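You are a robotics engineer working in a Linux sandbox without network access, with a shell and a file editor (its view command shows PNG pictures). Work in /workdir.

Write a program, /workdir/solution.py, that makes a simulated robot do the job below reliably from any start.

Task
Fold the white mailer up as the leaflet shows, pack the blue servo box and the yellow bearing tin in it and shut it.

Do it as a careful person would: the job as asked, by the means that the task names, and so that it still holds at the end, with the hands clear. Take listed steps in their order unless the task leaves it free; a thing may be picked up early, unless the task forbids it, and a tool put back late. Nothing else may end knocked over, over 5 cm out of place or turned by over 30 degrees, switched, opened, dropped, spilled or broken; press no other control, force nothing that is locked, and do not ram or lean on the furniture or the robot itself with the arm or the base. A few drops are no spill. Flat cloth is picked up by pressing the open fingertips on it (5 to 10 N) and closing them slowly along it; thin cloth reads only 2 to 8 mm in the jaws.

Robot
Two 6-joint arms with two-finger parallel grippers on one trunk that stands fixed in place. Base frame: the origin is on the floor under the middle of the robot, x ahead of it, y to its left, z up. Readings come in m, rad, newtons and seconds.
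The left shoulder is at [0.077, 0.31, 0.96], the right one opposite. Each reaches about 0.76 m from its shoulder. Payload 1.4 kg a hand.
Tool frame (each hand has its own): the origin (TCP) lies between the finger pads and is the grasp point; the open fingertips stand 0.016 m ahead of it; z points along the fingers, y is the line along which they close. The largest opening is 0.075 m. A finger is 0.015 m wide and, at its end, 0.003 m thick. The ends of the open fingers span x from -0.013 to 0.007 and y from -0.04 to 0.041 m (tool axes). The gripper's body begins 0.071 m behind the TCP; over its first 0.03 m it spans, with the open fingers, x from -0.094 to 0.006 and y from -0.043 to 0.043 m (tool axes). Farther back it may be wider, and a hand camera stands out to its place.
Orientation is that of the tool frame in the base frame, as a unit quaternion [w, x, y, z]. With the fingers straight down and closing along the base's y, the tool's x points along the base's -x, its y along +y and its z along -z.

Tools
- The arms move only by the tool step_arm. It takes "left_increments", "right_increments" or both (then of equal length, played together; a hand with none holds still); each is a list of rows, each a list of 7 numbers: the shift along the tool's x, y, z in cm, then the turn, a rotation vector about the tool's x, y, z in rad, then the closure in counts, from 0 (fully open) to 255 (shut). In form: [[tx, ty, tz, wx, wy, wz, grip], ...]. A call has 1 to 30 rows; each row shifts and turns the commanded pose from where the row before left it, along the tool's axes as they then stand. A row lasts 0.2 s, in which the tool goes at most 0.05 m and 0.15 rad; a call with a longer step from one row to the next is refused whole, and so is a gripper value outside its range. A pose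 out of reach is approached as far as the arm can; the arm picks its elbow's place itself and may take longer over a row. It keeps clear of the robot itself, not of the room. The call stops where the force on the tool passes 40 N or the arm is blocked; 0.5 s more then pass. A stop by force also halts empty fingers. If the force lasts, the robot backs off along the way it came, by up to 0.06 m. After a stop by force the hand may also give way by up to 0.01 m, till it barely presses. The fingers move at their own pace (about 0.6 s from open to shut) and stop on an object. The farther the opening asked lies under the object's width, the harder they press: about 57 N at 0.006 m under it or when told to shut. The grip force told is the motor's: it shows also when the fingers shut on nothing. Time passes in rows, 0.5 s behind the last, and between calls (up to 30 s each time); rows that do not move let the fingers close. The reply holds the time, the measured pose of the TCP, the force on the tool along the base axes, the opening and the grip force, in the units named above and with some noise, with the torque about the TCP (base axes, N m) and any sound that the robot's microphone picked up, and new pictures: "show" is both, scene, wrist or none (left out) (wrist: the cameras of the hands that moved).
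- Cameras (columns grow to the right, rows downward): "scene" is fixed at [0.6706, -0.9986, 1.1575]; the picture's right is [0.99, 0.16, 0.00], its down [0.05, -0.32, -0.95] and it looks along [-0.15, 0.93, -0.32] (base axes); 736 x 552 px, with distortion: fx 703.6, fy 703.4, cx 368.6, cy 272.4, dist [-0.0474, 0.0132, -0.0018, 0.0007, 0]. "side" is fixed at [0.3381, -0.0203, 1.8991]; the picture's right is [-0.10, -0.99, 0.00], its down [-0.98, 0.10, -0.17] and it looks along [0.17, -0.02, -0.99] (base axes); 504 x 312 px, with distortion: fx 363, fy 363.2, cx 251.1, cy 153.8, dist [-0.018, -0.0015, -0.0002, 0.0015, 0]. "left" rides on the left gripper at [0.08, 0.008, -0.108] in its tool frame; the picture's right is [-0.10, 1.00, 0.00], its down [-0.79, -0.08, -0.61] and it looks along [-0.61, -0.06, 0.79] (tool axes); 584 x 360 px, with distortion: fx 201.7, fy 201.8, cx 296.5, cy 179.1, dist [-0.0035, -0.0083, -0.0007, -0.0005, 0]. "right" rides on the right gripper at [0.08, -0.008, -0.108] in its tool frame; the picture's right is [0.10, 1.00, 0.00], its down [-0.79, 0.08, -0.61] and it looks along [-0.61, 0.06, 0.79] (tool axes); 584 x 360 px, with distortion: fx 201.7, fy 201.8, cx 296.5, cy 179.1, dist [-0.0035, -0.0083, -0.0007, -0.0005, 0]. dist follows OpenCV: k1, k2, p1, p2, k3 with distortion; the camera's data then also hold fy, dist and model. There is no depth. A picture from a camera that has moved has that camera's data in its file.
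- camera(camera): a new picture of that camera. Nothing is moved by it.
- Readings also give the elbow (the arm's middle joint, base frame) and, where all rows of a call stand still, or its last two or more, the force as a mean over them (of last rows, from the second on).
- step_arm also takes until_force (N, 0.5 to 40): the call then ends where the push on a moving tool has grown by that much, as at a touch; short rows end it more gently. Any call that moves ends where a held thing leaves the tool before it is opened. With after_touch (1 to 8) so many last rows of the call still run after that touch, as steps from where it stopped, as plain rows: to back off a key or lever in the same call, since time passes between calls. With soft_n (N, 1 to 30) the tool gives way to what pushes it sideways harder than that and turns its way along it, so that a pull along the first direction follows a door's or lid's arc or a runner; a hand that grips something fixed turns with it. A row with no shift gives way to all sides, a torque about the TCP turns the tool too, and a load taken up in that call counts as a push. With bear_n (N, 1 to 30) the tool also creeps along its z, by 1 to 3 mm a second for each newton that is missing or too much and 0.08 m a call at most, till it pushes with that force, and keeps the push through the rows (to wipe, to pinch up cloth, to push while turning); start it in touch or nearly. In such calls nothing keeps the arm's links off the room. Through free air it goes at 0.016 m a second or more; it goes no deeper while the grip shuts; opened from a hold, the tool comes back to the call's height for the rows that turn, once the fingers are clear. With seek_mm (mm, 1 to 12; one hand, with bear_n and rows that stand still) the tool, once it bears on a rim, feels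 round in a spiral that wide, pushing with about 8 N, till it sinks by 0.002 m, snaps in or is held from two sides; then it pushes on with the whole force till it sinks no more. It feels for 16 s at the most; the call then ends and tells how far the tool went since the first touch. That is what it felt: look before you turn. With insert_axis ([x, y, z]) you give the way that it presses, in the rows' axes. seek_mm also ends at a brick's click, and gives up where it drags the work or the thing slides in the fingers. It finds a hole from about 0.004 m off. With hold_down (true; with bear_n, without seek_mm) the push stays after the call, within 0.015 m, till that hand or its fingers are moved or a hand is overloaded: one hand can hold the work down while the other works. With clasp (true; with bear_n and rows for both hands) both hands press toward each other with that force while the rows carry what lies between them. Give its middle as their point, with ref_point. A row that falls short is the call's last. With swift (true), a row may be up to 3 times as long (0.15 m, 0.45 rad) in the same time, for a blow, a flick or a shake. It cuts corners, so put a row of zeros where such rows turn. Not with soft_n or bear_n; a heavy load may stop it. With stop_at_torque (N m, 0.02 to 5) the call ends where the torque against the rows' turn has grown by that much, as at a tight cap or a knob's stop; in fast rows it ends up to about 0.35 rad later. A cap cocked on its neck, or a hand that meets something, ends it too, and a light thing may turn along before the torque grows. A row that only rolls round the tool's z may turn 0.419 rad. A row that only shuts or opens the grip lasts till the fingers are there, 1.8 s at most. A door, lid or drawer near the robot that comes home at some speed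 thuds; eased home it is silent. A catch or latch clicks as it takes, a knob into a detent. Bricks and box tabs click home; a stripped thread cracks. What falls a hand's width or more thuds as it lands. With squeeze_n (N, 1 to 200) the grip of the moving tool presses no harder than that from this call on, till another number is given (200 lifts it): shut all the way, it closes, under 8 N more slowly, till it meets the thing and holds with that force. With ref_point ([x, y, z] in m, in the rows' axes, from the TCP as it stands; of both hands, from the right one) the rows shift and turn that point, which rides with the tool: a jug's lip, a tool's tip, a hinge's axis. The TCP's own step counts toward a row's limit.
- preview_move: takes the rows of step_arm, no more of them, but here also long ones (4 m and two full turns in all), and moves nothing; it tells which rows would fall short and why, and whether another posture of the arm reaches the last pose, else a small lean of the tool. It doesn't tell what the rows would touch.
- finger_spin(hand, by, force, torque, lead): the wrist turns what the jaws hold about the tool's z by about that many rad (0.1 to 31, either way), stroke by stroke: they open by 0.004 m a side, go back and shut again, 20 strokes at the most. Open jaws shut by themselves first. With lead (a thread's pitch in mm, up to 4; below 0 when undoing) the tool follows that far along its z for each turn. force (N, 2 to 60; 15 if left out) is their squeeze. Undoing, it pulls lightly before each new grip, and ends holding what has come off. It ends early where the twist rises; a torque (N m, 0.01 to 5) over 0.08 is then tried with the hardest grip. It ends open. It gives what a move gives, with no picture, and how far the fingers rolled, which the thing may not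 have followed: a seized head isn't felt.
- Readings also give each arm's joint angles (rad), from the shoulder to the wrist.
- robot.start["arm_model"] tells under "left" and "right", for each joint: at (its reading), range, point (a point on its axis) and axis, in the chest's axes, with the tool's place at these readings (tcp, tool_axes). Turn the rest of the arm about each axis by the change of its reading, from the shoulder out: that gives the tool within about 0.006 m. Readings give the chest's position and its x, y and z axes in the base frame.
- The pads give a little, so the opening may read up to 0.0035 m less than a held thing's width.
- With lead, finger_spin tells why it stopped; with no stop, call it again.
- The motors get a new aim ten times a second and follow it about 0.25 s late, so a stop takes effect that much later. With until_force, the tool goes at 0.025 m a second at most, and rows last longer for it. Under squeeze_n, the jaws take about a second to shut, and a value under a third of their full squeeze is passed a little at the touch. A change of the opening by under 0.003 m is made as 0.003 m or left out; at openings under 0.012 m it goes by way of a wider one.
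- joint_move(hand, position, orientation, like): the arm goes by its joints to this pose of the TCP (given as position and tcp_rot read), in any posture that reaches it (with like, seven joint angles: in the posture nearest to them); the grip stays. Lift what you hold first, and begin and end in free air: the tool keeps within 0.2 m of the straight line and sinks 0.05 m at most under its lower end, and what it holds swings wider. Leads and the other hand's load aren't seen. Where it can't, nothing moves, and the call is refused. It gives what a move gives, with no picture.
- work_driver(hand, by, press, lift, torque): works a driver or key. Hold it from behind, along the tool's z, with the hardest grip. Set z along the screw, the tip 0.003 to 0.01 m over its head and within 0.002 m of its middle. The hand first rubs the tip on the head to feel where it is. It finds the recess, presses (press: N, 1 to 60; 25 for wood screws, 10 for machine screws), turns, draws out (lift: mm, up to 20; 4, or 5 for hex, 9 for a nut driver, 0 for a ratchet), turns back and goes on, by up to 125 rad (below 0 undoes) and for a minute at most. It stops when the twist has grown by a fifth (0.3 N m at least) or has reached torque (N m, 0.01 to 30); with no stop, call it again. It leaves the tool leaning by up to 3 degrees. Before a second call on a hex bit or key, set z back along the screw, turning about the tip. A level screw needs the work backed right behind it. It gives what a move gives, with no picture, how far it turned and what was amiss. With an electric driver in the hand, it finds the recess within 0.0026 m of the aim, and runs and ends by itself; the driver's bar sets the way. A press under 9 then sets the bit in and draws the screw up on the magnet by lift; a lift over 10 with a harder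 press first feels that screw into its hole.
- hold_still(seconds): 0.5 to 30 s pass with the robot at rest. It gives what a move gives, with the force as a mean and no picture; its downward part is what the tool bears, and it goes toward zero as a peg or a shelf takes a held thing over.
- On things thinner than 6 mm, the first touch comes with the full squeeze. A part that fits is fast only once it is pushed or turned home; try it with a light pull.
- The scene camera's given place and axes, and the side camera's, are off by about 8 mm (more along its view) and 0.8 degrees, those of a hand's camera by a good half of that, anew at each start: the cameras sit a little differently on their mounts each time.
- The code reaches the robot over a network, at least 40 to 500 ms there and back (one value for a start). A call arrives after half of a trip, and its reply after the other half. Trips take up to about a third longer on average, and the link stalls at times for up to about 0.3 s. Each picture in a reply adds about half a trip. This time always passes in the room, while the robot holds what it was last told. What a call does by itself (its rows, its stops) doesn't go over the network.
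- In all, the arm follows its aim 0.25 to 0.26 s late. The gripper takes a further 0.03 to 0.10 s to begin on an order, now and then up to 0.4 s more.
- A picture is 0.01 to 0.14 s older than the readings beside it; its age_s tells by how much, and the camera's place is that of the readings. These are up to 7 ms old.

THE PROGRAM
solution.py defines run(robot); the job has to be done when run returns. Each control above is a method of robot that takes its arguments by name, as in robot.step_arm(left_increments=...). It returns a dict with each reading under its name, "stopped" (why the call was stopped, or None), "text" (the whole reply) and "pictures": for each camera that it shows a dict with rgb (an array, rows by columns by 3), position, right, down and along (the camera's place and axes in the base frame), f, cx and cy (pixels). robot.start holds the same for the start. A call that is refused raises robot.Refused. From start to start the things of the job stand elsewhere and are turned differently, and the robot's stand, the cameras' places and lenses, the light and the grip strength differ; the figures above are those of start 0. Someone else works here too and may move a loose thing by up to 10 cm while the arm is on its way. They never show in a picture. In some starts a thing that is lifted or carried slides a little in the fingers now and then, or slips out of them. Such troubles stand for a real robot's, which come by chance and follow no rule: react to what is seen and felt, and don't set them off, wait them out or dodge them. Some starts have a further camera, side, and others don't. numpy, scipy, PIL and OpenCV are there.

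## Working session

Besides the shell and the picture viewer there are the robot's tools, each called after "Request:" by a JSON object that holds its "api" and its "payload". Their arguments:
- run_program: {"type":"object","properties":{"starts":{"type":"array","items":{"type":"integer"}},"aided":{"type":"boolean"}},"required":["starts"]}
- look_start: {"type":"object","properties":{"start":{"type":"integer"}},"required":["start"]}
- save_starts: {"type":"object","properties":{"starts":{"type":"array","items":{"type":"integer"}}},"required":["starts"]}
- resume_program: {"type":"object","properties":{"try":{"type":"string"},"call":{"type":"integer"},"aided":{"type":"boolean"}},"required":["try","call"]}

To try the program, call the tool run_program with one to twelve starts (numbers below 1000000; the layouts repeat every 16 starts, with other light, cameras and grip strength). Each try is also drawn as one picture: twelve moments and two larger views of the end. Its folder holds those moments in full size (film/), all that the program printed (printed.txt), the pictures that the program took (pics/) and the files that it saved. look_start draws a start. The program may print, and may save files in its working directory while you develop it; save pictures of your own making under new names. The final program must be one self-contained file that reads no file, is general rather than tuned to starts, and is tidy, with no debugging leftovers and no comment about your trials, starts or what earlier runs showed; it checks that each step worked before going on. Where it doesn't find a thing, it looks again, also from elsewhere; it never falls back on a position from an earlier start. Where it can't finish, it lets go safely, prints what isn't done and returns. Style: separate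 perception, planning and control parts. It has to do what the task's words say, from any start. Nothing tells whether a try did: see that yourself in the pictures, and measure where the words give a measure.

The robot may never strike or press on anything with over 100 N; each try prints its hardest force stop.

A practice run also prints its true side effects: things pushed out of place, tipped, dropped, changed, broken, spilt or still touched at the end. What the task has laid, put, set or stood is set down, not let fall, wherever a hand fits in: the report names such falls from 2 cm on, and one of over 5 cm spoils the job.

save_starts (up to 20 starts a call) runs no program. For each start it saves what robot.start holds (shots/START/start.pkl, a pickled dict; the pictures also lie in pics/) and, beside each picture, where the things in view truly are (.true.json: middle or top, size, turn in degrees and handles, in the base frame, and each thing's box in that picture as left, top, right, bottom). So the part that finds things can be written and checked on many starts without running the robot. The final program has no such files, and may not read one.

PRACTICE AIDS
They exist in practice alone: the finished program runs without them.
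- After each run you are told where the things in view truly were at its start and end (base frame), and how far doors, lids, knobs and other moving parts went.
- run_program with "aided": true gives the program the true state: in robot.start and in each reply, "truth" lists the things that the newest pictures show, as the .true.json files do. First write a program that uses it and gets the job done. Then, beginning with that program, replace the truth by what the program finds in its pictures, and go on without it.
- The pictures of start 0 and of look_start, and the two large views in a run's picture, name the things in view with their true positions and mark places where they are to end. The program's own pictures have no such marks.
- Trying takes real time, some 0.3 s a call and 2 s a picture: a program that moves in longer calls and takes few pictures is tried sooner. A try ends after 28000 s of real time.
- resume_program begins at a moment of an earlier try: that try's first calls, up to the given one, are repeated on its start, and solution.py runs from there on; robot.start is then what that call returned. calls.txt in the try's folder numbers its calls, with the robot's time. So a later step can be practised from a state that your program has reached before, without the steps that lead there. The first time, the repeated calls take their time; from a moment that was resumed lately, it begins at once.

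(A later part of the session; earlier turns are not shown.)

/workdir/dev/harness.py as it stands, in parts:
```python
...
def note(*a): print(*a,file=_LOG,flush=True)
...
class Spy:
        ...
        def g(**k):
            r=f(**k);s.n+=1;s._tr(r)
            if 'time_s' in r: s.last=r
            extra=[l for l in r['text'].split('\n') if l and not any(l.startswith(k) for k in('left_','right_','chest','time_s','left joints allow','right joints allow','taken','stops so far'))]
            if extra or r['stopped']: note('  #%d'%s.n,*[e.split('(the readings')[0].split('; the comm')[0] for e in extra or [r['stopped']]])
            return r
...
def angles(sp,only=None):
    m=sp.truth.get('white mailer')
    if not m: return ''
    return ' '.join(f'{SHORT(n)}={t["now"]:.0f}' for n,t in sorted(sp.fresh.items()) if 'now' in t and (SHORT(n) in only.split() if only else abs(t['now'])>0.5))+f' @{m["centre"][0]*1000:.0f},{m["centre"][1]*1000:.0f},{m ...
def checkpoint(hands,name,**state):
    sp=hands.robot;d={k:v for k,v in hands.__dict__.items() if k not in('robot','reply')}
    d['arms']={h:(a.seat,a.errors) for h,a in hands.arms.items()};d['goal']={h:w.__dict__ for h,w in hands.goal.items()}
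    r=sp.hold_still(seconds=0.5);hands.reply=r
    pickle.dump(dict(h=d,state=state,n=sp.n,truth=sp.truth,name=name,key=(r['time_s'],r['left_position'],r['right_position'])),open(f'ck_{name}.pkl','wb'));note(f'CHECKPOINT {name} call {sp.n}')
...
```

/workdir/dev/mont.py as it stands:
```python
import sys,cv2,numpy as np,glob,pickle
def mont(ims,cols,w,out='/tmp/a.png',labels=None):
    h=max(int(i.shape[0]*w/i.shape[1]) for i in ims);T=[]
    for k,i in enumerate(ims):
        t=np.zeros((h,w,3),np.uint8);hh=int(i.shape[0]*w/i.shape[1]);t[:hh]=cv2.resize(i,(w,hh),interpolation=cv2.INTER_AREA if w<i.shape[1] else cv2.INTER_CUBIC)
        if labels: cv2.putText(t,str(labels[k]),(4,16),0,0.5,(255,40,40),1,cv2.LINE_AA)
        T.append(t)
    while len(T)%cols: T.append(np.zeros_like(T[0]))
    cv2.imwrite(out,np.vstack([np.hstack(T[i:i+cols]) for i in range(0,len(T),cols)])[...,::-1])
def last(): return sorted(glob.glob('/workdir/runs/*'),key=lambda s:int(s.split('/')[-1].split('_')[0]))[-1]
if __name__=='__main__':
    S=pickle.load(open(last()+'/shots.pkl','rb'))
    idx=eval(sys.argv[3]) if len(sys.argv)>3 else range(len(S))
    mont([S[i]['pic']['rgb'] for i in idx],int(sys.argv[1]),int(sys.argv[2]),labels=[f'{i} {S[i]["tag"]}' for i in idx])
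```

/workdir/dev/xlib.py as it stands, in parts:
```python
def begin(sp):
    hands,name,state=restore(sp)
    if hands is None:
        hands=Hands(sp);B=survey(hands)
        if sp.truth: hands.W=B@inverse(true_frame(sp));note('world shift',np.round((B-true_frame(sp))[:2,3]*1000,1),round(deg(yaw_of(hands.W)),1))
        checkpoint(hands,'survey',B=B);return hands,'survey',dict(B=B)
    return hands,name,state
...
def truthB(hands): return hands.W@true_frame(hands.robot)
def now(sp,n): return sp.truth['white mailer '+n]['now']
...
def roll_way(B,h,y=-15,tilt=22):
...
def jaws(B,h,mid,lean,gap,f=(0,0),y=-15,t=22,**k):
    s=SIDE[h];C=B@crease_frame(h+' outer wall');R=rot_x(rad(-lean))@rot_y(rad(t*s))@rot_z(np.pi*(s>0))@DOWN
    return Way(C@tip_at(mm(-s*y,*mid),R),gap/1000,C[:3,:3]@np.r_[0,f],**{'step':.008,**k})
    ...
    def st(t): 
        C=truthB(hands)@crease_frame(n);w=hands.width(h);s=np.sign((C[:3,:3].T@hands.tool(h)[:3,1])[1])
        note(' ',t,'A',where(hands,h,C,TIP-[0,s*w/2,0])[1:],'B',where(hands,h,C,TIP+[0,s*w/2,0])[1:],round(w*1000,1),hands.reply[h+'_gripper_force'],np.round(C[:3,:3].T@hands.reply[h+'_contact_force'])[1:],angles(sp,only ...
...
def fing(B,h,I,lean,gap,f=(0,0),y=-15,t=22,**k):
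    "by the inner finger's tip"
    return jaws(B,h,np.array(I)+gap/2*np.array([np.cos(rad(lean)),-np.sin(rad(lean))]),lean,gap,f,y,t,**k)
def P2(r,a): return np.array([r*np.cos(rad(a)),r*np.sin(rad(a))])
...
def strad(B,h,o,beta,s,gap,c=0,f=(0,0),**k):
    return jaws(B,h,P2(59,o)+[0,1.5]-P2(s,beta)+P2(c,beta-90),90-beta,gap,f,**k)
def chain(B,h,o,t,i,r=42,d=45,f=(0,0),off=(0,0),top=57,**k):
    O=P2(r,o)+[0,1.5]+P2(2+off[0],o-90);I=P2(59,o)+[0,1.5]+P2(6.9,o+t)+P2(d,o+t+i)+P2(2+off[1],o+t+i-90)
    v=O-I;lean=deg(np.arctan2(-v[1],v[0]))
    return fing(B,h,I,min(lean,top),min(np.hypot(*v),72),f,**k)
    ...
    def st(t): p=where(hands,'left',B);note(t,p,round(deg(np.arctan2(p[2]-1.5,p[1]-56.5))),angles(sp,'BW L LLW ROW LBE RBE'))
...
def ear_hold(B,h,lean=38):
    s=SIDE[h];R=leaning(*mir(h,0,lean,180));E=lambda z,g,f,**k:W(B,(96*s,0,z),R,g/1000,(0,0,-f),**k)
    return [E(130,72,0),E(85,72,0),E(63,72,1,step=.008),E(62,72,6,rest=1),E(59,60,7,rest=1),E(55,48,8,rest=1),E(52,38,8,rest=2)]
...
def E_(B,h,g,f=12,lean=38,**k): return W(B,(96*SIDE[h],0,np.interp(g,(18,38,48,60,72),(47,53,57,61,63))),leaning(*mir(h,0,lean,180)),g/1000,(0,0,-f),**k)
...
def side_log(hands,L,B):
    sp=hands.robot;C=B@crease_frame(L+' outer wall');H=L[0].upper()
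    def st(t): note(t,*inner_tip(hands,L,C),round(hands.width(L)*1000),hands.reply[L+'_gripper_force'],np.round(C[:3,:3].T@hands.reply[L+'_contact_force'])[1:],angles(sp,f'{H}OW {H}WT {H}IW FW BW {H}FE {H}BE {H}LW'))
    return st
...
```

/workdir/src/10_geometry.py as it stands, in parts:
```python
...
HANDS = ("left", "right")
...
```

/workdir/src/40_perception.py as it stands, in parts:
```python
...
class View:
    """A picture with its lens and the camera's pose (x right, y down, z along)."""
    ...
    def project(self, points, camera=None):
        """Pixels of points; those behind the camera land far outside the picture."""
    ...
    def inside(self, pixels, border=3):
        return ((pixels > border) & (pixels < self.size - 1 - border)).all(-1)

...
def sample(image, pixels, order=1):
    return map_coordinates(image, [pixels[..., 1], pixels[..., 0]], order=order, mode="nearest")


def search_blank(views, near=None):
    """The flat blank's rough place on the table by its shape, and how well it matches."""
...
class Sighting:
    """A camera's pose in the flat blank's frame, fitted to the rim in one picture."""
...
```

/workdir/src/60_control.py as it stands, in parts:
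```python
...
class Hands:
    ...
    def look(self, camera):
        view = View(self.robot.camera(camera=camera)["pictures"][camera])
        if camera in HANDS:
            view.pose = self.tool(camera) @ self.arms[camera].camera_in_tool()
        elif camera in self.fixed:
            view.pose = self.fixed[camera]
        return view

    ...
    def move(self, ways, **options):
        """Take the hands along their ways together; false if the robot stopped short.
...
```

```bash
cd /workdir; dev/lg
```

```text
resumed /workdir/runs/048_start2/ck_raised.pkl 0.0003
BW=70 LBE=75 LFE=81 LIW=23 LOW=35 LWT=2 RBE=73 RFE=83 RIW=21 RWT=1 @397,3,-86
in [28.3 41.2] [62.2 19.4] 40 0.2 [0. 2.] BW=70 LBE=75 LFE=81 LIW=22 LOW=32 LWT=1 @397,3,-86
sq [38.2 40.9] [43.5 39.4] 6 27.2 [2. 4.] LBE=75 LFE=81 LIW=7 LLW=26 LOW=44 LWT=28 @397,3,-86
(35, 95) [36. 43.7] [42. 43.9] 6 28.7 [0. 9.] LBE=75 LFE=81 LIW=4 LLW=26 LOW=48 LWT=47 @397,3,-86
(28, 105) [44. 33.1] [51.3 34.8] 8 27.9 [2. 7.] LBE=75 LFE=81 LIW=4 LLW=26 LOW=32 LWT=74 @397,3,-86
(22, 117) [54.8 23.4] [57.5 24.7] 3 22.6 [3. 3.] BW=70 LBE=75 LFE=81 LIW=17 LOW=17 LWT=85 @397,3,-86
off [36.8 107.9] [71.8 108. ] 35 0.1 [-0. -2.] LBE=75 LFE=81 LIW=18 LLW=26 LOW=24 LWT=47 @397,3,-86
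CHECKPOINT prefold call 128
out [67.1 85. ] [107.2 25. ] 72 0.0 [-0. 3.] BW=70 LBE=75 LFE=81 LIW=18 LOW=24 LWT=47 @397,3,-86
(45, 48, 18) [28. 93.7] [61.8 41.5] 62 0.1 [1. -2.] LBE=75 LFE=81 LIW=19 LLW=26 LOW=41 LWT=54 @397,3,-86
(60, 52, 22) [-2.7 94.7] [31.3 42.6] 62 0.0 [1. 2.] LBE=75 LFE=81 LIW=21 LLW=26 LOW=55 LWT=60 @397,3,-86
(75, 55, 25) [-26.4 87.1] [14.8 44.6] 59 0.4 [2. -2.] LBE=83 LFE=84 LIW=22 LLW=26 LOW=74 LWT=59 @397,3,-86
(82, 55, 25) [-37.5 82.4] [8.7 45.2] 59 0.5 [3. -1.] FW=73 LBE=86 LFE=86 LIW=21 LOW=82 LWT=59 @397,3,-86
closed [-37.1 82.3] [9.5 45.2] 60 0.4 [1. -3.] LBE=89 LFE=89 LIW=21 LLW=6 LOW=80 LWT=60 @397,3,-86
(88, 58, 28) [-43.8 72.3] [7.8 43.4] 59 0.3 [5. 4.] LBE=89 LFE=89 LIW=29 LLW=-3 LOW=81 LWT=65 @397,3,-86
(89, 70, 45) [-42.2 50.8] [5.4 42.6] 48 0.5 [5. 4.] FW=90 LBE=89 LFE=89 LIW=37 LLW=8 LOW=84 LWT=81 @397,3,-86
(89, 80, 55) [-32.9 40.7] [5.3 41.3] 38 1.6 [4. 5.] FW=89 LBE=89 LFE=89 LIW=67 LLW=8 LOW=86 LWT=69 @397,3,-86
(89, 85, 70) [-22.8 32.6] [3.7 34. ] 26 2.9 [3. 3.] FW=89 LBE=89 LFE=89 LIW=83 LOW=88 LWT=73 @397,3,-86
sq10 [-12.8 29.7] [1.9 29.5] 15 10.0 [-2. 2.] FW=89 LBE=90 LFE=90 LIW=96 LOW=89 LWT=75 @397,3,-86
sq20 [-13.7 31.2] [-0.2 30.9] 14 16.3 [2. 17.] FW=89 LBE=90 LFE=90 LIW=99 LOW=89 LWT=73 @397,3,-86
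off [-18. 86.5] [12.2 86.5] 30 0.0 [-1. -2.] LBE=89 LFE=88 LIW=59 LLW=8 LOW=68 LWT=52 @397,3,-86
CHECKPOINT lside call 145
calls 145 real 57
```

```bash
cd /workdir; cat > dev/x.py <<'EOF'
def main(sp):
    hands,name,S=begin(sp);L='left';R='right';B=truthB(hands);st=side_log(hands,L,B)
    hands.move({L:[fing(B,L,(85,110),50,30,step=.02),chain(B,L,30,48,18,off=(15,15),step=.02)]},squeeze_n=10)
    hands.move({L:[chain(B,L,*s,r,d,f) for s,r,d,f in(((45,48,18),42,45,(-.3,0)),((60,52,22),42,45,(-.6,0)),((75,55,25),42,45,(-1,0)),((82,55,25),42,45,(-1,0)))]});st(82)
    hands.move({R:[E_(B,R,g,rest=1) for g in(60,48,36,26)]});st('closed')
    for s,r,d,f in(((88,58,28),40,45,(-1.3,-.3)),((89,70,45),38,42,(-1.5,-1.5)),((89,80,55),30,45,(-1,-1.5)),((89,85,70),20,48,(-.3,-1.2))):
        hands.move({L:chain(B,L,*s,r,d,f)});st(s)
    checkpoint(hands,'hooked')
    for q in(8,14,22,32,45):
        hands.move({L:jaws(B,L,(-3.5,13),0,0,(0,-1),rest=4)},squeeze_n=q);st(q)
    hands.look('left')
    hands.move({L:roll_way(B,L)[-1]});st('off');hands.look('left')
    checkpoint(hands,'lside')
EOF
dev/mk dev/x.py
```

```text
(no output)
```

Request:
{"api": "resume_program", "payload": {"try": "053_start2", "call": 128, "aided": true}}

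```text
start 2: the program ran to its end; ended at 416 s after 17 calls; force stops 0; side effects: parcel right front ear is still touched; parcel right back ear is still touched; picture: runs/054_start2/film.png
truly, at the start (base frame, m): white mailer middle [0.41, 0.05, 0.741], turned -77.0 degrees; blue servo box middle [0.467, 0.336, 0.75], turned -33.0 degrees; white mailer inside top [0.414, 0.051, 0.743], turned -77.0 degrees; yellow bearing tin middle [0.488, -0.346, 0.748], turned 44.0 degrees; white mailer right front ear middle [0.354, -0.086, 0.741], turned to -0.0 degrees (shut 90.0, open 0.0); white mailer right outer wall middle [0.438, -0.075, 0.741], turned to -0.0 degrees (shut 90.0, open 0.0); white mailer right wall top middle [0.445, -0.107, 0.741], turned to 0.0 degrees (shut 90.0, open 0.0); white mailer right inner wall middle [0.453, -0.138, 0.741], turned to 0.0 degrees (shut 90.0, open 0.0); white mailer front wall middle [0.326, 0.031, 0.741], turned to 0.0 degrees (shut 90.0, open 0.0); white mailer right back ear middle [0.519, -0.048, 0.741], turned to 0.0 degrees (shut 90.0, open 0.0); white mailer back wall middle [0.494, 0.069, 0.741], turned to -0.0 degrees (shut 90.0, open 0.0); white mailer left front ear middle [0.301, 0.148, 0.741], turned to -0.0 degrees (shut 90.0, open 0.0); white mailer left outer wall middle [0.381, 0.175, 0.741], turned to -0.0 degrees (shut 90.0, open 0.0); white mailer right lid wing middle [0.601, -0.018, 0.741], turned to 0.0 degrees (shut 90.0, open 0.0); white mailer left inner wall middle [0.367, 0.238, 0.741], turned to 0.0 degrees (shut 90.0, open 0.0); white mailer left wall top middle [0.374, 0.207, 0.741], turned to 0.0 degrees (shut 90.0, open 0.0)
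truly, at the end (base frame, m): white mailer middle [0.397, 0.003, 0.742], turned -86.0 degrees; blue servo box middle [0.467, 0.336, 0.75], turned -33.0 degrees; white mailer inside top [0.401, 0.003, 0.744], turned -86.0 degrees; yellow bearing tin middle [0.488, -0.346, 0.748], turned 44.0 degrees; white mailer left wall top middle [0.391, 0.103, 0.804], turned to 58.0 degrees (shut 90.0, open 0.0); white mailer right back ear middle [0.435, -0.095, 0.769], turned to 79.0 degrees (shut 90.0, open 0.0); white mailer right front ear middle [0.371, -0.093, 0.77], turned to 92.9 degrees (shut 90.0, open 0.0); white mailer left inner wall middle [0.393, 0.076, 0.789], turned to 72.1 degrees (shut 90.0, open 0.0); white mailer right outer wall middle [0.405, -0.125, 0.742], turned to 1.3 degrees (shut 90.0, open 0.0); white mailer left front ear middle [0.359, 0.096, 0.772], turned to 89.1 degrees (shut 90.0, open 0.0); white mailer left outer wall middle [0.391, 0.103, 0.773], turned to 85.3 degrees (shut 90.0, open 0.0); white mailer right lid wing middle [0.458, -0.103, 0.856], turned to 0.0 degrees (shut 90.0, open 0.0); white mailer left lid wing middle [0.442, 0.114, 0.858], turned to 7.6 degrees (shut 90.0, open 0.0); white mailer right wall top middle [0.407, -0.158, 0.742], turned to 0.5 degrees (shut 90.0, open 0.0); white mailer left back ear middle [0.422, 0.1, 0.77], turned to 89.3 degrees (shut 90.0, open 0.0); white mailer right inner wall middle [0.409, -0.188, 0.754], turned to 21.1 degrees (shut 90.0, open 0.0)
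truly, parts that move: white mailer right front ear turns from 90 (shut) to 0 (open) degrees: -0 at the start, -0 to 93.1 on the way, 92.9 at the end; white mailer right outer wall turns from 90 (shut) to 0 (open) degrees: -0 at the start, -0 to 1.4 on the way, 1.3 at the end; white mailer right wall top turns from 90 (shut) to 0 (open) degrees: 0 at the start, 0 to 0.6 on the way, 0.5 at the end; white mailer right inner wall turns from 90 (shut) to 0 (open) degrees: 0 at the start, 0 to 21.1 on the way, 21.1 at the end; white mailer front wall turns from 90 (shut) to 0 (open) degrees: 0 at the start, 0 to 89.2 on the way, 88.9 at the end; white mailer right back ear turns from 90 (shut) to 0 (open) degrees: 0 at the start, 0 to 79.2 on the way, 79 at the end; white mailer back wall turns from 90 (shut) to 0 (open) degrees: -0 at the start, -0 to 70.4 on the way, 70.4 at the end; white mailer left front ear turns from 90 (shut) to 0 (open) degrees: -0 at the start, -0 to 89.6 on the way, 89.1 at the end
```

```bash
cd /workdir; dev/lg; python3 dev/mont.py 2 584 "[0,1]"
```

```text
resumed /workdir/runs/053_start2/ck_prefold.pkl 0.0007
82 [-37.1 82.4] [9.8 44.8] 60 1.1 [1. -2.] FW=73 LBE=86 LFE=86 LIW=22 LOW=80 LWT=60 @397,3,-86
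closed [-36.6 81.9] [10.4 44.3] 60 0.3 [2. -2.] LBE=89 LFE=89 LIW=22 LLW=7 LOW=79 LWT=62 @397,3,-86
(88, 58, 28) [-43.9 72.9] [8.6 43.5] 60 0.4 [5. 3.] LBE=89 LFE=89 LIW=30 LLW=-3 LOW=80 LWT=65 @397,3,-86
(89, 70, 45) [-40.7 50.6] [5.6 42.8] 47 1.1 [5. 4.] FW=89 LBE=89 LFE=89 LIW=38 LLW=8 LOW=83 LWT=80 @397,3,-86
(89, 80, 55) [-36.3 40. ] [6. 39.9] 42 2.1 [5. 7.] FW=89 LBE=89 LFE=89 LIW=64 LLW=8 LOW=85 LWT=69 @397,3,-86
(89, 85, 70) [-27.5 24.5] [5.3 27.5] 33 1.0 [3. 4.] FW=89 LBE=89 LFE=89 LIW=81 LOW=88 LWT=74 @397,3,-86
CHECKPOINT hooked call 136
8 [-14.3 16.7] [2.2 16.5] 16 6.5 [-1. 1.] FW=89 LBE=90 LFE=90 LIW=96 LOW=89 LWT=75 @397,3,-86
14 [-13.5 16.7] [2. 16.5] 16 10.3 [-1. 0.] FW=89 LBE=90 LFE=90 LIW=99 LOW=89 LWT=73 @397,3,-86
22 [-7.4 16.6] [1.6 16.6] 9 19.1 [-1. 0.] FW=89 LBE=90 LFE=90 LIW=111 LOW=90 LWT=69 @397,3,-86
32 [-7. 16.6] [1.5 16.6] 8 36.2 [-1. -1.] FW=89 LBE=90 LFE=90 LIW=111 LOW=90 LWT=69 @397,3,-86
45 [-8. 16.4] [0.5 16.4] 8 40.3 [-2. -0.] FW=89 LBE=90 LFE=90 LIW=111 LOW=90 LWT=69 @397,3,-86
off [-19.2 84.9] [10.3 84.7] 30 0.0 [1. -2.] LBE=89 LFE=89 LIW=74 LLW=8 LOW=86 LWT=59 @397,3,-86 tilt 1
CHECKPOINT lside call 145
calls 145 real 32
```

View /tmp/a.png

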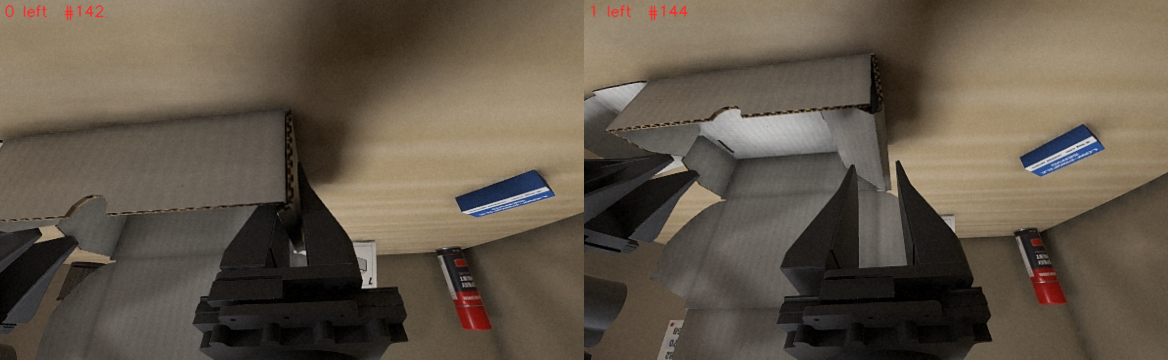

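```bash
cd /workdir; cat > dev/x.py <<'EOF'
def main(sp):
    hands,name,S=begin(sp);L='left';R='right';B=truthB(hands);st=side_log(hands,L,B)
    hands.move({L:jaws(B,L,(-3.5,19),0,0,(0,0),rest=6)},squeeze_n=26);st(26)
    for f in(8,14,20,26,32,36):
        hands.move({L:jaws(B,L,(-3.5,19),0,0,(0,-f),rest=1)},squeeze_n=22);st(f)
    hands.move({L:jaws(B,L,(-3.5,16),0,0,(0,-1),rest=1)})
    hands.move({L:roll_way(B,L)[-1]});st('off');hands.look('left')
    checkpoint(hands,'lside')
EOF
dev/mk dev/x.py
```

```text
(no output)
```

Request:
{"api": "resume_program", "payload": {"try": "054_start2", "call": 136, "aided": true}}

```text
start 2: the program ran to its end; ended at 415 s after 11 calls; force stops 1, the hardest at 40 N; side effects: parcel is still touched; parcel right back ear is still touched; parcel left side is still touched; parcel left inner is still touched; picture: runs/055_start2/film.png
truly, at the start (base frame, m): white mailer middle [0.41, 0.05, 0.741], turned -77.0 degrees; blue servo box middle [0.467, 0.336, 0.75], turned -33.0 degrees; white mailer inside top [0.414, 0.051, 0.743], turned -77.0 degrees; yellow bearing tin middle [0.488, -0.346, 0.748], turned 44.0 degrees; white mailer right front ear middle [0.354, -0.086, 0.741], turned to -0.0 degrees (shut 90.0, open 0.0); white mailer right outer wall middle [0.438, -0.075, 0.741], turned to -0.0 degrees (shut 90.0, open 0.0); white mailer right wall top middle [0.445, -0.107, 0.741], turned to 0.0 degrees (shut 90.0, open 0.0); white mailer right inner wall middle [0.453, -0.138, 0.741], turned to 0.0 degrees (shut 90.0, open 0.0); white mailer front wall middle [0.326, 0.031, 0.741], turned to 0.0 degrees (shut 90.0, open 0.0); white mailer right back ear middle [0.519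, -0.048, 0.741], turned to 0.0 degrees (shut 90.0, open 0.0); white mailer back wall middle [0.494, 0.069, 0.741], turned to -0.0 degrees (shut 90.0, open 0.0); white mailer left front ear middle [0.301, 0.148, 0.741], turned to -0.0 degrees (shut 90.0, open 0.0); white mailer left outer wall middle [0.381, 0.175, 0.741], turned to -0.0 degrees (shut 90.0, open 0.0); white mailer right lid wing middle [0.601, -0.018, 0.741], turned to 0.0 degrees (shut 90.0, open 0.0); white mailer left inner wall middle [0.367, 0.238, 0.741], turned to 0.0 degrees (shut 90.0, open 0.0); white mailer left wall top middle [0.374, 0.207, 0.741], turned to 0.0 degrees (shut 90.0, open 0.0)
truly, at the end (base frame, m): white mailer middle [0.395, 0.016, 0.741], turned -88.0 degrees; blue servo box middle [0.467, 0.336, 0.75], turned -33.0 degrees; white mailer inside top [0.399, 0.016, 0.743], turned -88.0 degrees; yellow bearing tin middle [0.488, -0.346, 0.748], turned 44.0 degrees; white mailer left front ear middle [0.357, 0.109, 0.772], turned to 89.3 degrees (shut 90.0, open 0.0); white mailer left inner wall middle [0.392, 0.1, 0.776], turned to 95.6 degrees (shut 90.0, open 0.0); white mailer left outer wall middle [0.391, 0.114, 0.771], turned to 88.7 degrees (shut 90.0, open 0.0); white mailer right back ear middle [0.431, -0.084, 0.769], turned to 75.2 degrees (shut 90.0, open 0.0); white mailer left wall top middle [0.391, 0.112, 0.802], turned to 67.5 degrees (shut 90.0, open 0.0); white mailer right front ear middle [0.364, -0.083, 0.772], turned to 84.0 degrees (shut 90.0, open 0.0); white mailer left back ear middle [0.422, 0.112, 0.769], turned to 89.5 degrees (shut 90.0, open 0.0); white mailer right outer wall middle [0.401, -0.112, 0.742], turned to 0.0 degrees (shut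 90.0, open 0.0); white mailer right lid wing middle [0.454, -0.091, 0.856], turned to 0.0 degrees (shut 90.0, open 0.0); white mailer right wall top middle [0.402, -0.145, 0.742], turned to 0.5 degrees (shut 90.0, open 0.0); white mailer front wall middle [0.336, 0.013, 0.771], turned to 83.6 degrees (shut 90.0, open 0.0); white mailer right inner wall middle [0.403, -0.175, 0.752], turned to 21.1 degrees (shut 90.0, open 0.0)
truly, parts that move: white mailer right front ear turns from 90 (shut) to 0 (open) degrees: -0 at the start, -0 to 92.5 on the way, 84 at the end; white mailer right outer wall turns from 90 (shut) to 0 (open) degrees: -0 at the start, -0 to 0.3 on the way, 0 at the end; white mailer right wall top turns from 90 (shut) to 0 (open) degrees: 0 at the start, 0 to 0.6 on the way, 0.5 at the end; white mailer right inner wall turns from 90 (shut) to 0 (open) degrees: 0 at the start, 0 to 21.1 on the way, 21.1 at the end; white mailer front wall turns from 90 (shut) to 0 (open) degrees: 0 at the start, 0 to 89.2 on the way, 83.6 at the end; white mailer right back ear turns from 90 (shut) to 0 (open) degrees: 0 at the start, 0 to 78.6 on the way, 75.2 at the end; white mailer back wall turns from 90 (shut) to 0 (open) degrees: -0 at the start, -0 to 70.4 on the way, 70.4 at the end; white mailer left front ear turns from 90 (shut) to 0 (open) degrees: -0 at the start, -0 to 89.6 on the way, 89.3 at the end
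```

```bash
cd /workdir; dev/lg
```

```text
resumed /workdir/runs/054_start2/ck_hooked.pkl 0.0006
26 [-7.4 22.1] [1.4 22. ] 9 25.8 [-2. 0.] FW=89 LBE=90 LFE=90 LIW=110 LOW=90 LWT=70 @397,3,-86
8 [-8.9 23.2] [-0.1 23.1] 9 26.6 [-1. 7.] FW=89 LBE=90 LFE=90 LIW=110 LOW=90 LWT=70 @397,3,-86
14 [-9. 23.9] [-0.2 23.8] 9 26.0 [0. 12.] FW=89 LBE=90 LFE=90 LIW=110 LOW=90 LWT=70 @397,3,-86
20 [-9.7 24.9] [-0.9 24.8] 9 26.3 [0. 19.] FW=89 LBE=90 LFE=90 LIW=110 LOW=90 LWT=70 @397,3,-86
26 [-8.6 23.6] [0.2 23.5] 9 26.4 [-3. 26.] FW=89 LBE=90 LFE=90 LIW=110 LOW=90 LWT=70 @397,3,-86
 #142 left hand out of reach, approached as far as the arm can: row 1 (row 1: the arm would meet the robot's body; short by 0.008 m and 0.017 rad)
32 [-2.2 12.6] [6.6 12.7] 9 26.0 [-2. 27.] FW=89 LBE=90 LFE=90 LIW=110 LOW=90 LWT=70 @397,3,-86
 #143 left hand out of reach, approached as far as the arm can: row 1 (row 1: the arm would meet the robot's body; short by 0.007 m and 0.017 rad)
36 [-2.1 12.6] [6.7 12.7] 9 26.4 [-3. 29.] FW=89 LBE=90 LFE=90 LIW=110 LOW=90 LWT=70 @397,3,-86
 #145 stopped in row 2 (left hand): the force on the tool passed its limit at 40 N 
off [-12.7 6. ] [17. 6.2] 30 0.1 [1. 3.] FW=84 LBE=89 LFE=89 LIW=94 LOW=88 LWT=66 @395,16,-88
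CHECKPOINT lside call 147
calls 147 real 13
```

```bash
cd /workdir; ls runs | head -60 | tr '\n' ' '; cat dev/core.py dev/mont.py; ls runs/027_start2 runs/027_start2/pics | head -40; python3 - <<'EOF'
import json
t=json.load(open('shots/2/pics/000_side.true.json'))
t=t['things'] if isinstance(t,dict) else t
for x in t:
    if x['name'] in('white mailer','white mailer left inner wall','white mailer inside'): print(x)
EOF
```

```text
002_start0 003_start1 004_start1 005_start1 006_start2 007_start9 008_start2 009_start2 010_start2 011_start2 012_start2 013_start2 014_start2 015_start2 016_start2 017_start2 018_start2 019_start2 020_start2 021_start2 022_start2 023_start2 024_start2 025_start2 026_start2 027_start2 028_start2 029_start2 030_start2 031_start2 032_start2 033_start2 034_start2 035_start2 036_start2 037_start2 038_start2 039_start2 040_start2 041_start2 042_start2 043_start2 044_start2 045_start2 046_start2 047_start2 048_start2 049_start2 050_start2 051_start2 052_start2 053_start2 054_start2 055_start2 import glob
for _f in sorted(glob.glob('/workdir/src/[0-9]*.py')): exec(compile(open(_f).read(),_f,'exec'))
np.set_printoptions(precision=4,suppress=True,linewidth=170)
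import sys,cv2,numpy as np,glob,pickle
def mont(ims,cols,w,out='/tmp/a.png',labels=None):
    h=max(int(i.shape[0]*w/i.shape[1]) for i in ims);T=[]
    for k,i in enumerate(ims):
        t=np.zeros((h,w,3),np.uint8);hh=int(i.shape[0]*w/i.shape[1]);t[:hh]=cv2.resize(i,(w,hh),interpolation=cv2.INTER_AREA if w<i.shape[1] else cv2.INTER_CUBIC)
        if labels: cv2.putText(t,str(labels[k]),(4,16),0,0.5,(255,40,40),1,cv2.LINE_AA)
        T.append(t)
    while len(T)%cols: T.append(np.zeros_like(T[0]))
    cv2.imwrite(out,np.vstack([np.hstack(T[i:i+cols]) for i in range(0,len(T),cols)])[...,::-1])
def last(): return sorted(glob.glob('/workdir/runs/*'),key=lambda s:int(s.split('/')[-1].split('_')[0]))[-1]
if __name__=='__main__':
    S=pickle.load(open(last()+'/shots.pkl','rb'))
    idx=eval(sys.argv[3]) if len(sys.argv)>3 else range(len(S))
    mont([S[i]['pic']['rgb'] for i in idx],int(sys.argv[1]),int(sys.argv[2]),labels=[f'{i} {S[i]["tag"]}' for i in idx])
runs/027_start2:
calls.txt
ck_P.pkl
ck_wing.pkl
film
film.png
log.txt
pics
printed.txt
shots.pkl
solution.py

runs/027_start2/pics:
067_left.json
067_left.png
{'name': 'white mailer', 'centre': [0.41, 0.05, 0.741], 'size': [0.196, 0.113, 0.003], 'yaw': -77.0, 'tilt': 0, 'foot_top_z': [0.74, 0.743], 'box': [224, 163, 286, 204]}
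{'name': 'white mailer inside', 'top': [0.414, 0.051, 0.743], 'size': [0.152, 0.086], 'yaw': -77.0}
{'name': 'white mailer left inner wall', 'centre': [0.367, 0.238, 0.741], 'handles': [[0.362, 0.259, 0.741]], 'moves': 'turns', 'axis': [0.98, 0.22, 0.0], 'pivot': [0.373, 0.21, 0.741], 'now': 0.0, 'shut_open': [90.0, 0.0], 'box': [189, 158, 212, 190]}
```

```bash
cd /workdir; cat > /tmp/r.py <<'EOF'
import sys;sys.path.insert(0,'dev')
from core import *
import pickle,glob
for d in sorted(glob.glob('runs/0[012]*')):
    try: S=pickle.load(open(d+'/shots.pkl','rb'))
    except: continue
    if len(S)>10: best=S;print(d,len(S))
acc={};x,y=np.meshgrid(np.arange(-62,62,.125),np.arange(80,112,.125));x2,y2=np.meshgrid(np.arange(-62,62,.125),np.arange(208,236,.125))
ims=[[],[]]
for s in best:
    if s['cam'] not in HANDS: continue
    v=View(s['pic']);B=search_blank([v])[0];g=Sighting(v,B)
    if not g.count: continue
    for sg in(1,-1):
        for k,(a,b) in enumerate(((x,y),(x2,y2))):
            P=np.stack([sg*b/1000,a/1000,0*a+.003],-1);px=v.project(P,g.camera)
            res=np.linalg.norm(px[0,-1]-px[0,0])
            if v.inside(px).all() and (sample(v.dark,px,0)>0).mean()<.02: ims[k].append((res,sample(v.rgb[...,2].astype(np.float32),px,3)))
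out=[]
for k in(0,1):
    ims[k].sort(key=lambda t:-t[0]);print(len(ims[k]),[round(t[0]) for t in ims[k][:6]])
    im=np.mean([i/np.median(i) for r,i in ims[k][:6]],0);im=np.clip(im*170,0,255).astype(np.uint8);im=cv2.cvtColor(im,8)
    for m in range(0,33,2): cv2.line(im,(0,m*8),(12,m*8),(0,0,255));cv2.putText(im,str((80,208)[k]+m),(14,m*8+4),0,.35,(0,0,255))
    for m in range(-60,61,10): cv2.putText(im,str(m),((m+62)*8-8,12),0,.35,(0,0,255))
    out.append(im)
cv2.imwrite('/tmp/a.png',np.vstack(out))
EOF
python3 /tmp/r.py
```

```text
runs/004_start1 34
runs/005_start1 15
runs/006_start2 13
runs/008_start2 26
19 [162, 152, 148, 142, 142, 125]
7 [162, 138, 94, 91, 78, 76]
```

View /tmp/a.png

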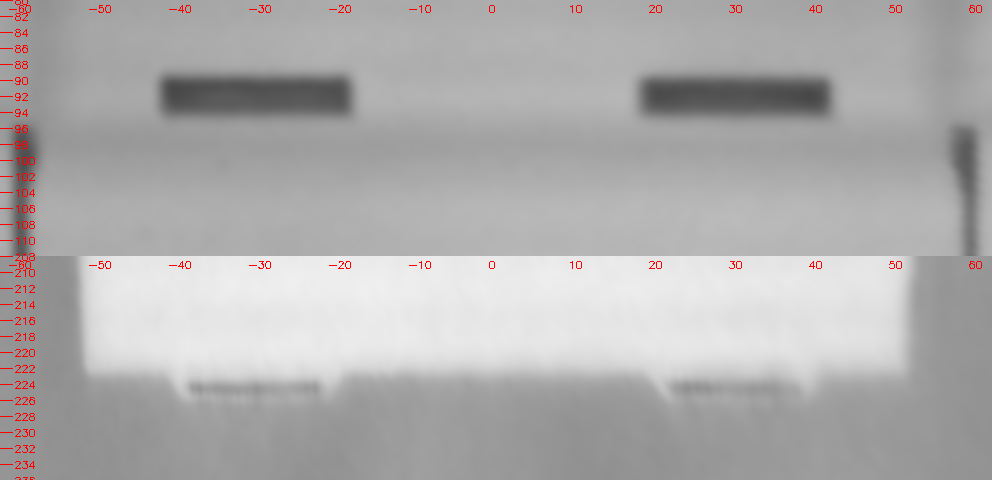

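```bash
cd /workdir; cat > dev/x.py <<'EOF'
def main(sp):
    hands,name,S=begin(sp);L='left';R='right';B=truthB(hands);st=side_log(hands,L,B)
    hands.move({R:ear_hold(B,R)[:3]+[E_(B,R,72,rest=1)]});note(angles(sp))
    o=now(sp,L+' outer wall');K=dict(y=10,t=22)
    hands.move({L:[fing(B,L,P2(150,35),45,10,step=.02),strad(B,L,o,o+22,-78,40,step=.02,**K),strad(B,L,o,o+22,9,40,step=.012,**K)]},squeeze_n=25);st('in')
    checkpoint(hands,'in')
    hands.move({L:[strad(B,L,o,o+35,8,25,**K),strad(B,L,o-3,o+48,6,25,**K),strad(B,L,o-3,o+48,5,0,rest=3,**K)]});st('sq')
    for oo,b,s,f,q in((24,92,2,2,25),(14,100,0,3,45),(6,108,-2,5,45),(2,116,-3,8,45),(2,122,-4,10,45)):
        hands.move({L:strad(B,L,oo,b,s,0,f=(0,-f),**K)},squeeze_n=q);st((oo,b))
    hands.look('scene')
    sp.hold_still(seconds=2)
    hands.move({L:[strad(B,L,8,105,-3,35,rest=2,**K),strad(B,L,15,100,-80,35,step=.02,**K)]});st('off')
    checkpoint(hands,'prefold')
EOF
dev/mk dev/x.py
```

```text
(no output)
```

Request:
{"api": "resume_program", "payload": {"try": "048_start2", "call": 119, "aided": true}}

```text
start 2: the program ran to its end; ended at 390 s after 13 calls; force stops 0; side effects: parcel right front ear is still touched; parcel right back ear is still touched; picture: runs/056_start2/film.png
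truly, at the start (base frame, m): white mailer middle [0.41, 0.05, 0.741], turned -77.0 degrees; blue servo box middle [0.467, 0.336, 0.75], turned -33.0 degrees; white mailer inside top [0.414, 0.051, 0.743], turned -77.0 degrees; yellow bearing tin middle [0.488, -0.346, 0.748], turned 44.0 degrees; white mailer right front ear middle [0.354, -0.086, 0.741], turned to -0.0 degrees (shut 90.0, open 0.0); white mailer right outer wall middle [0.438, -0.075, 0.741], turned to -0.0 degrees (shut 90.0, open 0.0); white mailer right wall top middle [0.445, -0.107, 0.741], turned to 0.0 degrees (shut 90.0, open 0.0); white mailer right inner wall middle [0.453, -0.138, 0.741], turned to 0.0 degrees (shut 90.0, open 0.0); white mailer front wall middle [0.326, 0.031, 0.741], turned to 0.0 degrees (shut 90.0, open 0.0); white mailer right back ear middle [0.519, -0.048, 0.741], turned to 0.0 degrees (shut 90.0, open 0.0); white mailer back wall middle [0.494, 0.069, 0.741], turned to -0.0 degrees (shut 90.0, open 0.0); white mailer left front ear middle [0.301, 0.148, 0.741], turned to -0.0 degrees (shut 90.0, open 0.0); white mailer left outer wall middle [0.381, 0.175, 0.741], turned to -0.0 degrees (shut 90.0, open 0.0); white mailer right lid wing middle [0.601, -0.018, 0.741], turned to 0.0 degrees (shut 90.0, open 0.0); white mailer left inner wall middle [0.367, 0.238, 0.741], turned to 0.0 degrees (shut 90.0, open 0.0); white mailer left wall top middle [0.374, 0.207, 0.741], turned to 0.0 degrees (shut 90.0, open 0.0)
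truly, at the end (base frame, m): white mailer middle [0.397, 0.002, 0.741], turned -86.0 degrees; blue servo box middle [0.467, 0.336, 0.75], turned -33.0 degrees; white mailer inside top [0.401, 0.003, 0.743], turned -86.0 degrees; yellow bearing tin middle [0.488, -0.346, 0.748], turned 44.0 degrees; white mailer right back ear middle [0.447, -0.097, 0.776], turned to 71.4 degrees (shut 90.0, open 0.0); white mailer right front ear middle [0.362, -0.098, 0.776], turned to 82.6 degrees (shut 90.0, open 0.0); white mailer left inner wall middle [0.387, 0.162, 0.791], turned to 10.5 degrees (shut 90.0, open 0.0); white mailer right outer wall middle [0.405, -0.125, 0.742], turned to 0.3 degrees (shut 90.0, open 0.0); white mailer left lid wing middle [0.476, 0.114, 0.853], turned to 25.5 degrees (shut 90.0, open 0.0); white mailer right wall top middle [0.408, -0.158, 0.742], turned to 0.6 degrees (shut 90.0, open 0.0); white mailer left back ear middle [0.434, 0.106, 0.776], turned to 75.4 degrees (shut 90.0, open 0.0); white mailer left wall top middle [0.387, 0.159, 0.759], turned to 61.8 degrees (shut 90.0, open 0.0); white mailer left front ear middle [0.35, 0.098, 0.776], turned to 80.8 degrees (shut 90.0, open 0.0); white mailer right lid wing middle [0.499, -0.1, 0.85], turned to 0.0 degrees (shut 90.0, open 0.0); white mailer left outer wall middle [0.389, 0.129, 0.749], turned to 13.6 degrees (shut 90.0, open 0.0); white mailer right inner wall middle [0.409, -0.188, 0.753], turned to 21.1 degrees (shut 90.0, open 0.0)
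truly, parts that move: white mailer right front ear turns from 90 (shut) to 0 (open) degrees: -0 at the start, -0 to 83.9 on the way, 82.6 at the end; white mailer right outer wall turns from 90 (shut) to 0 (open) degrees: -0 at the start, -0 to 0.3 on the way, 0.3 at the end; white mailer right wall top turns from 90 (shut) to 0 (open) degrees: 0 at the start, 0 to 0.6 on the way, 0.6 at the end; white mailer right inner wall turns from 90 (shut) to 0 (open) degrees: 0 at the start, 0 to 21.1 on the way, 21.1 at the end; white mailer front wall turns from 90 (shut) to 0 (open) degrees: 0 at the start, 0 to 0 on the way, 0 at the end; white mailer right back ear turns from 90 (shut) to 0 (open) degrees: 0 at the start, 0 to 78 on the way, 71.4 at the end; white mailer back wall turns from 90 (shut) to 0 (open) degrees: -0 at the start, -0 to 70.2 on the way, 70.2 at the end; white mailer left front ear turns from 90 (shut) to 0 (open) degrees: -0 at the start, -0 to 89.9 on the way, 80.8 at the end
```

```bash
cd /workdir; dev/lg
```

```text
resumed /workdir/runs/048_start2/ck_raised.pkl 0.0003
BW=70 LBE=75 LFE=81 LIW=23 LOW=35 LWT=2 RBE=73 RFE=83 RIW=21 RWT=1 @397,3,-86
in [27.6 40.4] [61.5 18.7] 40 0.8 [1. 3.] LBE=75 LFE=81 LIW=23 LLW=26 LOW=31 LWT=2 @397,3,-86
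CHECKPOINT in call 122
sq [38.8 39.1] [46.4 38. ] 8 19.7 [2. 4.] LBE=75 LFE=81 LIW=17 LLW=26 LOW=41 LWT=30 @397,3,-86
(24, 92) [44. 33.5] [50.5 33.4] 6 27.1 [2. 8.] LBE=75 LFE=81 LIW=3 LLW=26 LOW=33 LWT=60 @397,3,-86
(14, 100) [47.6 27.6] [54. 28.5] 6 53.5 [1. 10.] LBE=75 LFE=81 LIW=-2 LLW=26 LOW=25 LWT=80 @397,3,-86
(6, 108) [56.2 9.1] [58.3 9.7] 2 54.2 [3. 6.] LBE=75 LFE=81 LIW=5 LLW=26 LOW=2 LWT=101 @397,2,-86
(2, 116) [55.3 7.7] [57.3 8.6] 2 53.9 [3. 9.] LBE=75 LFE=82 LIW=6 LLW=26 LOW=-0 LWT=109 @397,2,-86
(2, 122) [54.6 12.8] [56.5 14. ] 2 54.9 [4. 14.] LBE=81 LFE=90 LIW=7 LLW=26 LOW=6 LWT=109 @397,2,-86
off [27. 93.2] [61.7 99.5] 35 0.1 [-2. -3.] LBE=75 LFE=81 LIW=10 LLW=26 LOW=14 LWT=62 @397,2,-86
CHECKPOINT prefold call 132
calls 132 real 27
```

```bash
cd /workdir; cat > dev/x.py <<'EOF'
def main(sp):
    hands,name,S=begin(sp);L='left';R='right';B=truthB(hands);st=side_log(hands,L,B)
    hands.move({L:[fing(B,L,(85,115),50,30,step=.02),chain(B,L,22,62,10,r=50,off=(10,15),step=.02)]},squeeze_n=10);st('out')
    for s,r,d,f,off in(((35,62,12),46,42,(-.3,0),(0,0)),((50,62,12),42,42,(-.5,0),(0,2)),((65,62,12),42,45,(-.8,0),(0,6)),((80,62,12),42,45,(-1,0),(0,8))):
        hands.move({L:chain(B,L,*s,r,d,f,off)});st(s)
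    hands.move({R:[E_(B,R,g,rest=1) for g in(60,48,36,24)]});st('closed')
    checkpoint(hands,'upright')
    for s,r,d,f,off in(((90,62,12),42,45,(-3,0),(0,8)),((90,75,20),42,45,(-3,-.5),(0,0)),((90,85,35),38,42,(-3,-1.2),(0,0)),((90,88,52),30,45,(-2,-1.2),(0,0)),((90,88,70),20,48,(-1,-1),(0,0))):
        hands.move({L:chain(B,L,*s,r,d,f,off)});st(s)
    for q in(8,14,22,32):
        hands.move({L:jaws(B,L,(-3.5,13),0,0,(0,0),rest=4)},squeeze_n=q);st(q)
    hands.move({L:roll_way(B,L)[-1]});st('off');hands.look('left')
    checkpoint(hands,'lside')
EOF
dev/mk dev/x.py
```

```text
(no output)
```

Request:
{"api": "resume_program", "payload": {"try": "056_start2", "call": 132, "aided": true}}

```text
start 2: the program ran to its end; ended at 421 s after 19 calls; force stops 0; side effects: parcel left side is still touched; parcel left inner is still touched; parcel right back ear is still touched; picture: runs/057_start2/film.png
truly, at the start (base frame, m): white mailer middle [0.41, 0.05, 0.741], turned -77.0 degrees; blue servo box middle [0.467, 0.336, 0.75], turned -33.0 degrees; white mailer inside top [0.414, 0.051, 0.743], turned -77.0 degrees; yellow bearing tin middle [0.488, -0.346, 0.748], turned 44.0 degrees; white mailer right front ear middle [0.354, -0.086, 0.741], turned to -0.0 degrees (shut 90.0, open 0.0); white mailer right outer wall middle [0.438, -0.075, 0.741], turned to -0.0 degrees (shut 90.0, open 0.0); white mailer right wall top middle [0.445, -0.107, 0.741], turned to 0.0 degrees (shut 90.0, open 0.0); white mailer right inner wall middle [0.453, -0.138, 0.741], turned to 0.0 degrees (shut 90.0, open 0.0); white mailer front wall middle [0.326, 0.031, 0.741], turned to 0.0 degrees (shut 90.0, open 0.0); white mailer right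 back ear middle [0.519, -0.048, 0.741], turned to 0.0 degrees (shut 90.0, open 0.0); white mailer back wall middle [0.494, 0.069, 0.741], turned to -0.0 degrees (shut 90.0, open 0.0); white mailer left front ear middle [0.301, 0.148, 0.741], turned to -0.0 degrees (shut 90.0, open 0.0); white mailer left outer wall middle [0.381, 0.175, 0.741], turned to -0.0 degrees (shut 90.0, open 0.0); white mailer right lid wing middle [0.601, -0.018, 0.741], turned to 0.0 degrees (shut 90.0, open 0.0); white mailer left inner wall middle [0.367, 0.238, 0.741], turned to 0.0 degrees (shut 90.0, open 0.0); white mailer left wall top middle [0.374, 0.207, 0.741], turned to 0.0 degrees (shut 90.0, open 0.0)
truly, at the end (base frame, m): white mailer middle [0.391, 0.021, 0.776], turned -86.0 degrees; blue servo box middle [0.467, 0.336, 0.75], turned -33.0 degrees; white mailer inside top [0.395, 0.02, 0.777], turned -86.0 degrees; yellow bearing tin middle [0.488, -0.346, 0.748], turned 44.0 degrees; white mailer left front ear middle [0.351, 0.101, 0.831], turned to 89.2 degrees (shut 90.0, open 0.0); white mailer left outer wall middle [0.385, 0.107, 0.832], turned to 88.1 degrees (shut 90.0, open 0.0); white mailer left inner wall middle [0.386, 0.087, 0.831], turned to 68.7 degrees (shut 90.0, open 0.0); white mailer left wall top middle [0.386, 0.097, 0.86], turned to 83.7 degrees (shut 90.0, open 0.0); white mailer right back ear middle [0.434, -0.087, 0.774], turned to 62.7 degrees (shut 90.0, open 0.0); white mailer left back ear middle [0.418, 0.106, 0.83], turned to 89.3 degrees (shut 90.0, open 0.0); white mailer right front ear middle [0.364, -0.084, 0.778], turned to 83.7 degrees (shut 90.0, open 0.0); white mailer right outer wall middle [0.4, -0.103, 0.745], turned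 to 9.8 degrees (shut 90.0, open 0.0); white mailer right wall top middle [0.402, -0.136, 0.742], turned to 0.4 degrees (shut 90.0, open 0.0); white mailer right lid wing middle [0.462, -0.111, 0.856], turned to 0.0 degrees (shut 90.0, open 0.0); white mailer right inner wall middle [0.405, -0.167, 0.749], turned to 21.0 degrees (shut 90.0, open 0.0); white mailer front wall middle [0.333, 0.008, 0.804], turned to 85.1 degrees (shut 90.0, open 0.0)
truly, parts that move: white mailer right front ear turns from 90 (shut) to 0 (open) degrees: -0 at the start, -0 to 89.3 on the way, 83.7 at the end; white mailer right outer wall turns from 90 (shut) to 0 (open) degrees: -0 at the start, -0 to 9.8 on the way, 9.8 at the end; white mailer right wall top turns from 90 (shut) to 0 (open) degrees: 0 at the start, 0 to 0.6 on the way, 0.4 at the end; white mailer right inner wall turns from 90 (shut) to 0 (open) degrees: 0 at the start, 0 to 21.1 on the way, 21 at the end; white mailer front wall turns from 90 (shut) to 0 (open) degrees: 0 at the start, 0 to 88.5 on the way, 85.1 at the end; white mailer right back ear turns from 90 (shut) to 0 (open) degrees: 0 at the start, 0 to 78 on the way, 62.7 at the end; white mailer back wall turns from 90 (shut) to 0 (open) degrees: -0 at the start, -0 to 70.4 on the way, 70.4 at the end; white mailer left front ear turns from 90 (shut) to 0 (open) degrees: -0 at the start, -0 to 89.9 on the way, 89.2 at the end
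```

```bash
cd /workdir; dev/lg
```

```text
resumed /workdir/runs/056_start2/ck_prefold.pkl 0.0005
out [70.4 78.4] [108.8 20.1] 70 0.0 [0. 3.] BW=70 LBE=75 LFE=81 LIW=10 LOW=14 LWT=62 @397,3,-86
(35, 62, 12) [35.3 85.7] [66.7 37.2] 58 0.2 [0. -2.] LBE=75 LFE=81 LIW=12 LLW=26 LOW=26 LWT=74 @397,3,-86
(50, 62, 12) [17.7 91.4] [49.3 43. ] 58 0.3 [3. -0.] LBE=75 LFE=81 LIW=12 LLW=26 LOW=37 LWT=75 @397,3,-86
(65, 62, 12) [-7.7 111.8] [25. 57.4] 64 0.0 [6. 6.] LBE=80 LFE=81 LIW=11 LLW=26 LOW=67 LWT=63 @397,2,-86
(80, 62, 12) [-31.5 99.3] [7.7 48.9] 64 0.1 [2. 1.] LBE=87 LFE=88 LIW=10 LLW=26 LOW=84 LWT=57 @397,2,-86
closed [-30.8 97.5] [9. 47.4] 64 0.2 [1. 1.] LBE=89 LFE=89 LIW=8 LLW=2 LOW=82 LWT=57 @397,2,-86
CHECKPOINT upright call 139
(90, 62, 12) [-41.7 86.9] [6.9 45.3] 64 1.5 [6. -1.] LBE=89 LFE=89 LIW=16 LLW=-4 LOW=82 LWT=61 @397,1,-86
(90, 75, 20) [-50.7 63.7] [3.2 46.9] 56 1.1 [7. 2.] FW=88 LBE=89 LFE=89 LIW=22 LLW=6 LOW=86 LWT=78 @397,1,-86 tilt 1
(90, 85, 35) [-43.6 46.8] [2.5 44.4] 46 1.9 [6. 4.] FW=88 LBE=89 LFE=89 LIW=26 LLW=6 LOW=87 LWT=92 @396,1,-86
(90, 88, 52) [-35.3 35.9] [2.9 40.1] 38 1.4 [4. 6.] FW=88 LBE=90 LFE=89 LIW=39 LOW=89 LWT=98 @396,0,-86
 #144 stopped in row 2 (left hand): the held thing left the tool
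(90, 88, 70) [-20.3 33.4] [8.6 39. ] 30 1.7 [-0. 1.] FW=85 LBE=89 LFE=89 LIW=62 LOW=89 LWT=94 @395,4,-86
 #145 stopped in row 5 (left hand): the held thing left the tool
8 [-21. 18.2] [3.3 17.9] 24 9.5 [0. 0.] FW=85 LBE=90 LFE=89 LIW=67 LOW=89 LWT=95 @396,3,-86
14 [-20.3 17.9] [3.7 17.5] 24 9.2 [-2. 5.] FW=85 LBE=90 LFE=89 LIW=67 LOW=89 LWT=94 @396,3,-86
22 [-19.2 17.8] [3. 17.4] 22 17.6 [1. 6.] FW=85 LBE=90 LFE=89 LIW=75 LOW=89 LWT=89 @396,3,-87
32 [-16.8 17.9] [2.2 17.5] 19 28.8 [2. 7.] FW=85 LBE=90 LFE=90 LIW=88 LOW=90 LWT=79 @396,2,-87
off [-16.9 82.3] [13.1 82.2] 30 0.9 [0. -2.] FW=85 LBE=89 LFE=89 LIW=69 LOW=88 LWT=84 @391,20,-86 tilt 16
CHECKPOINT lside call 151
calls 151 real 29
```

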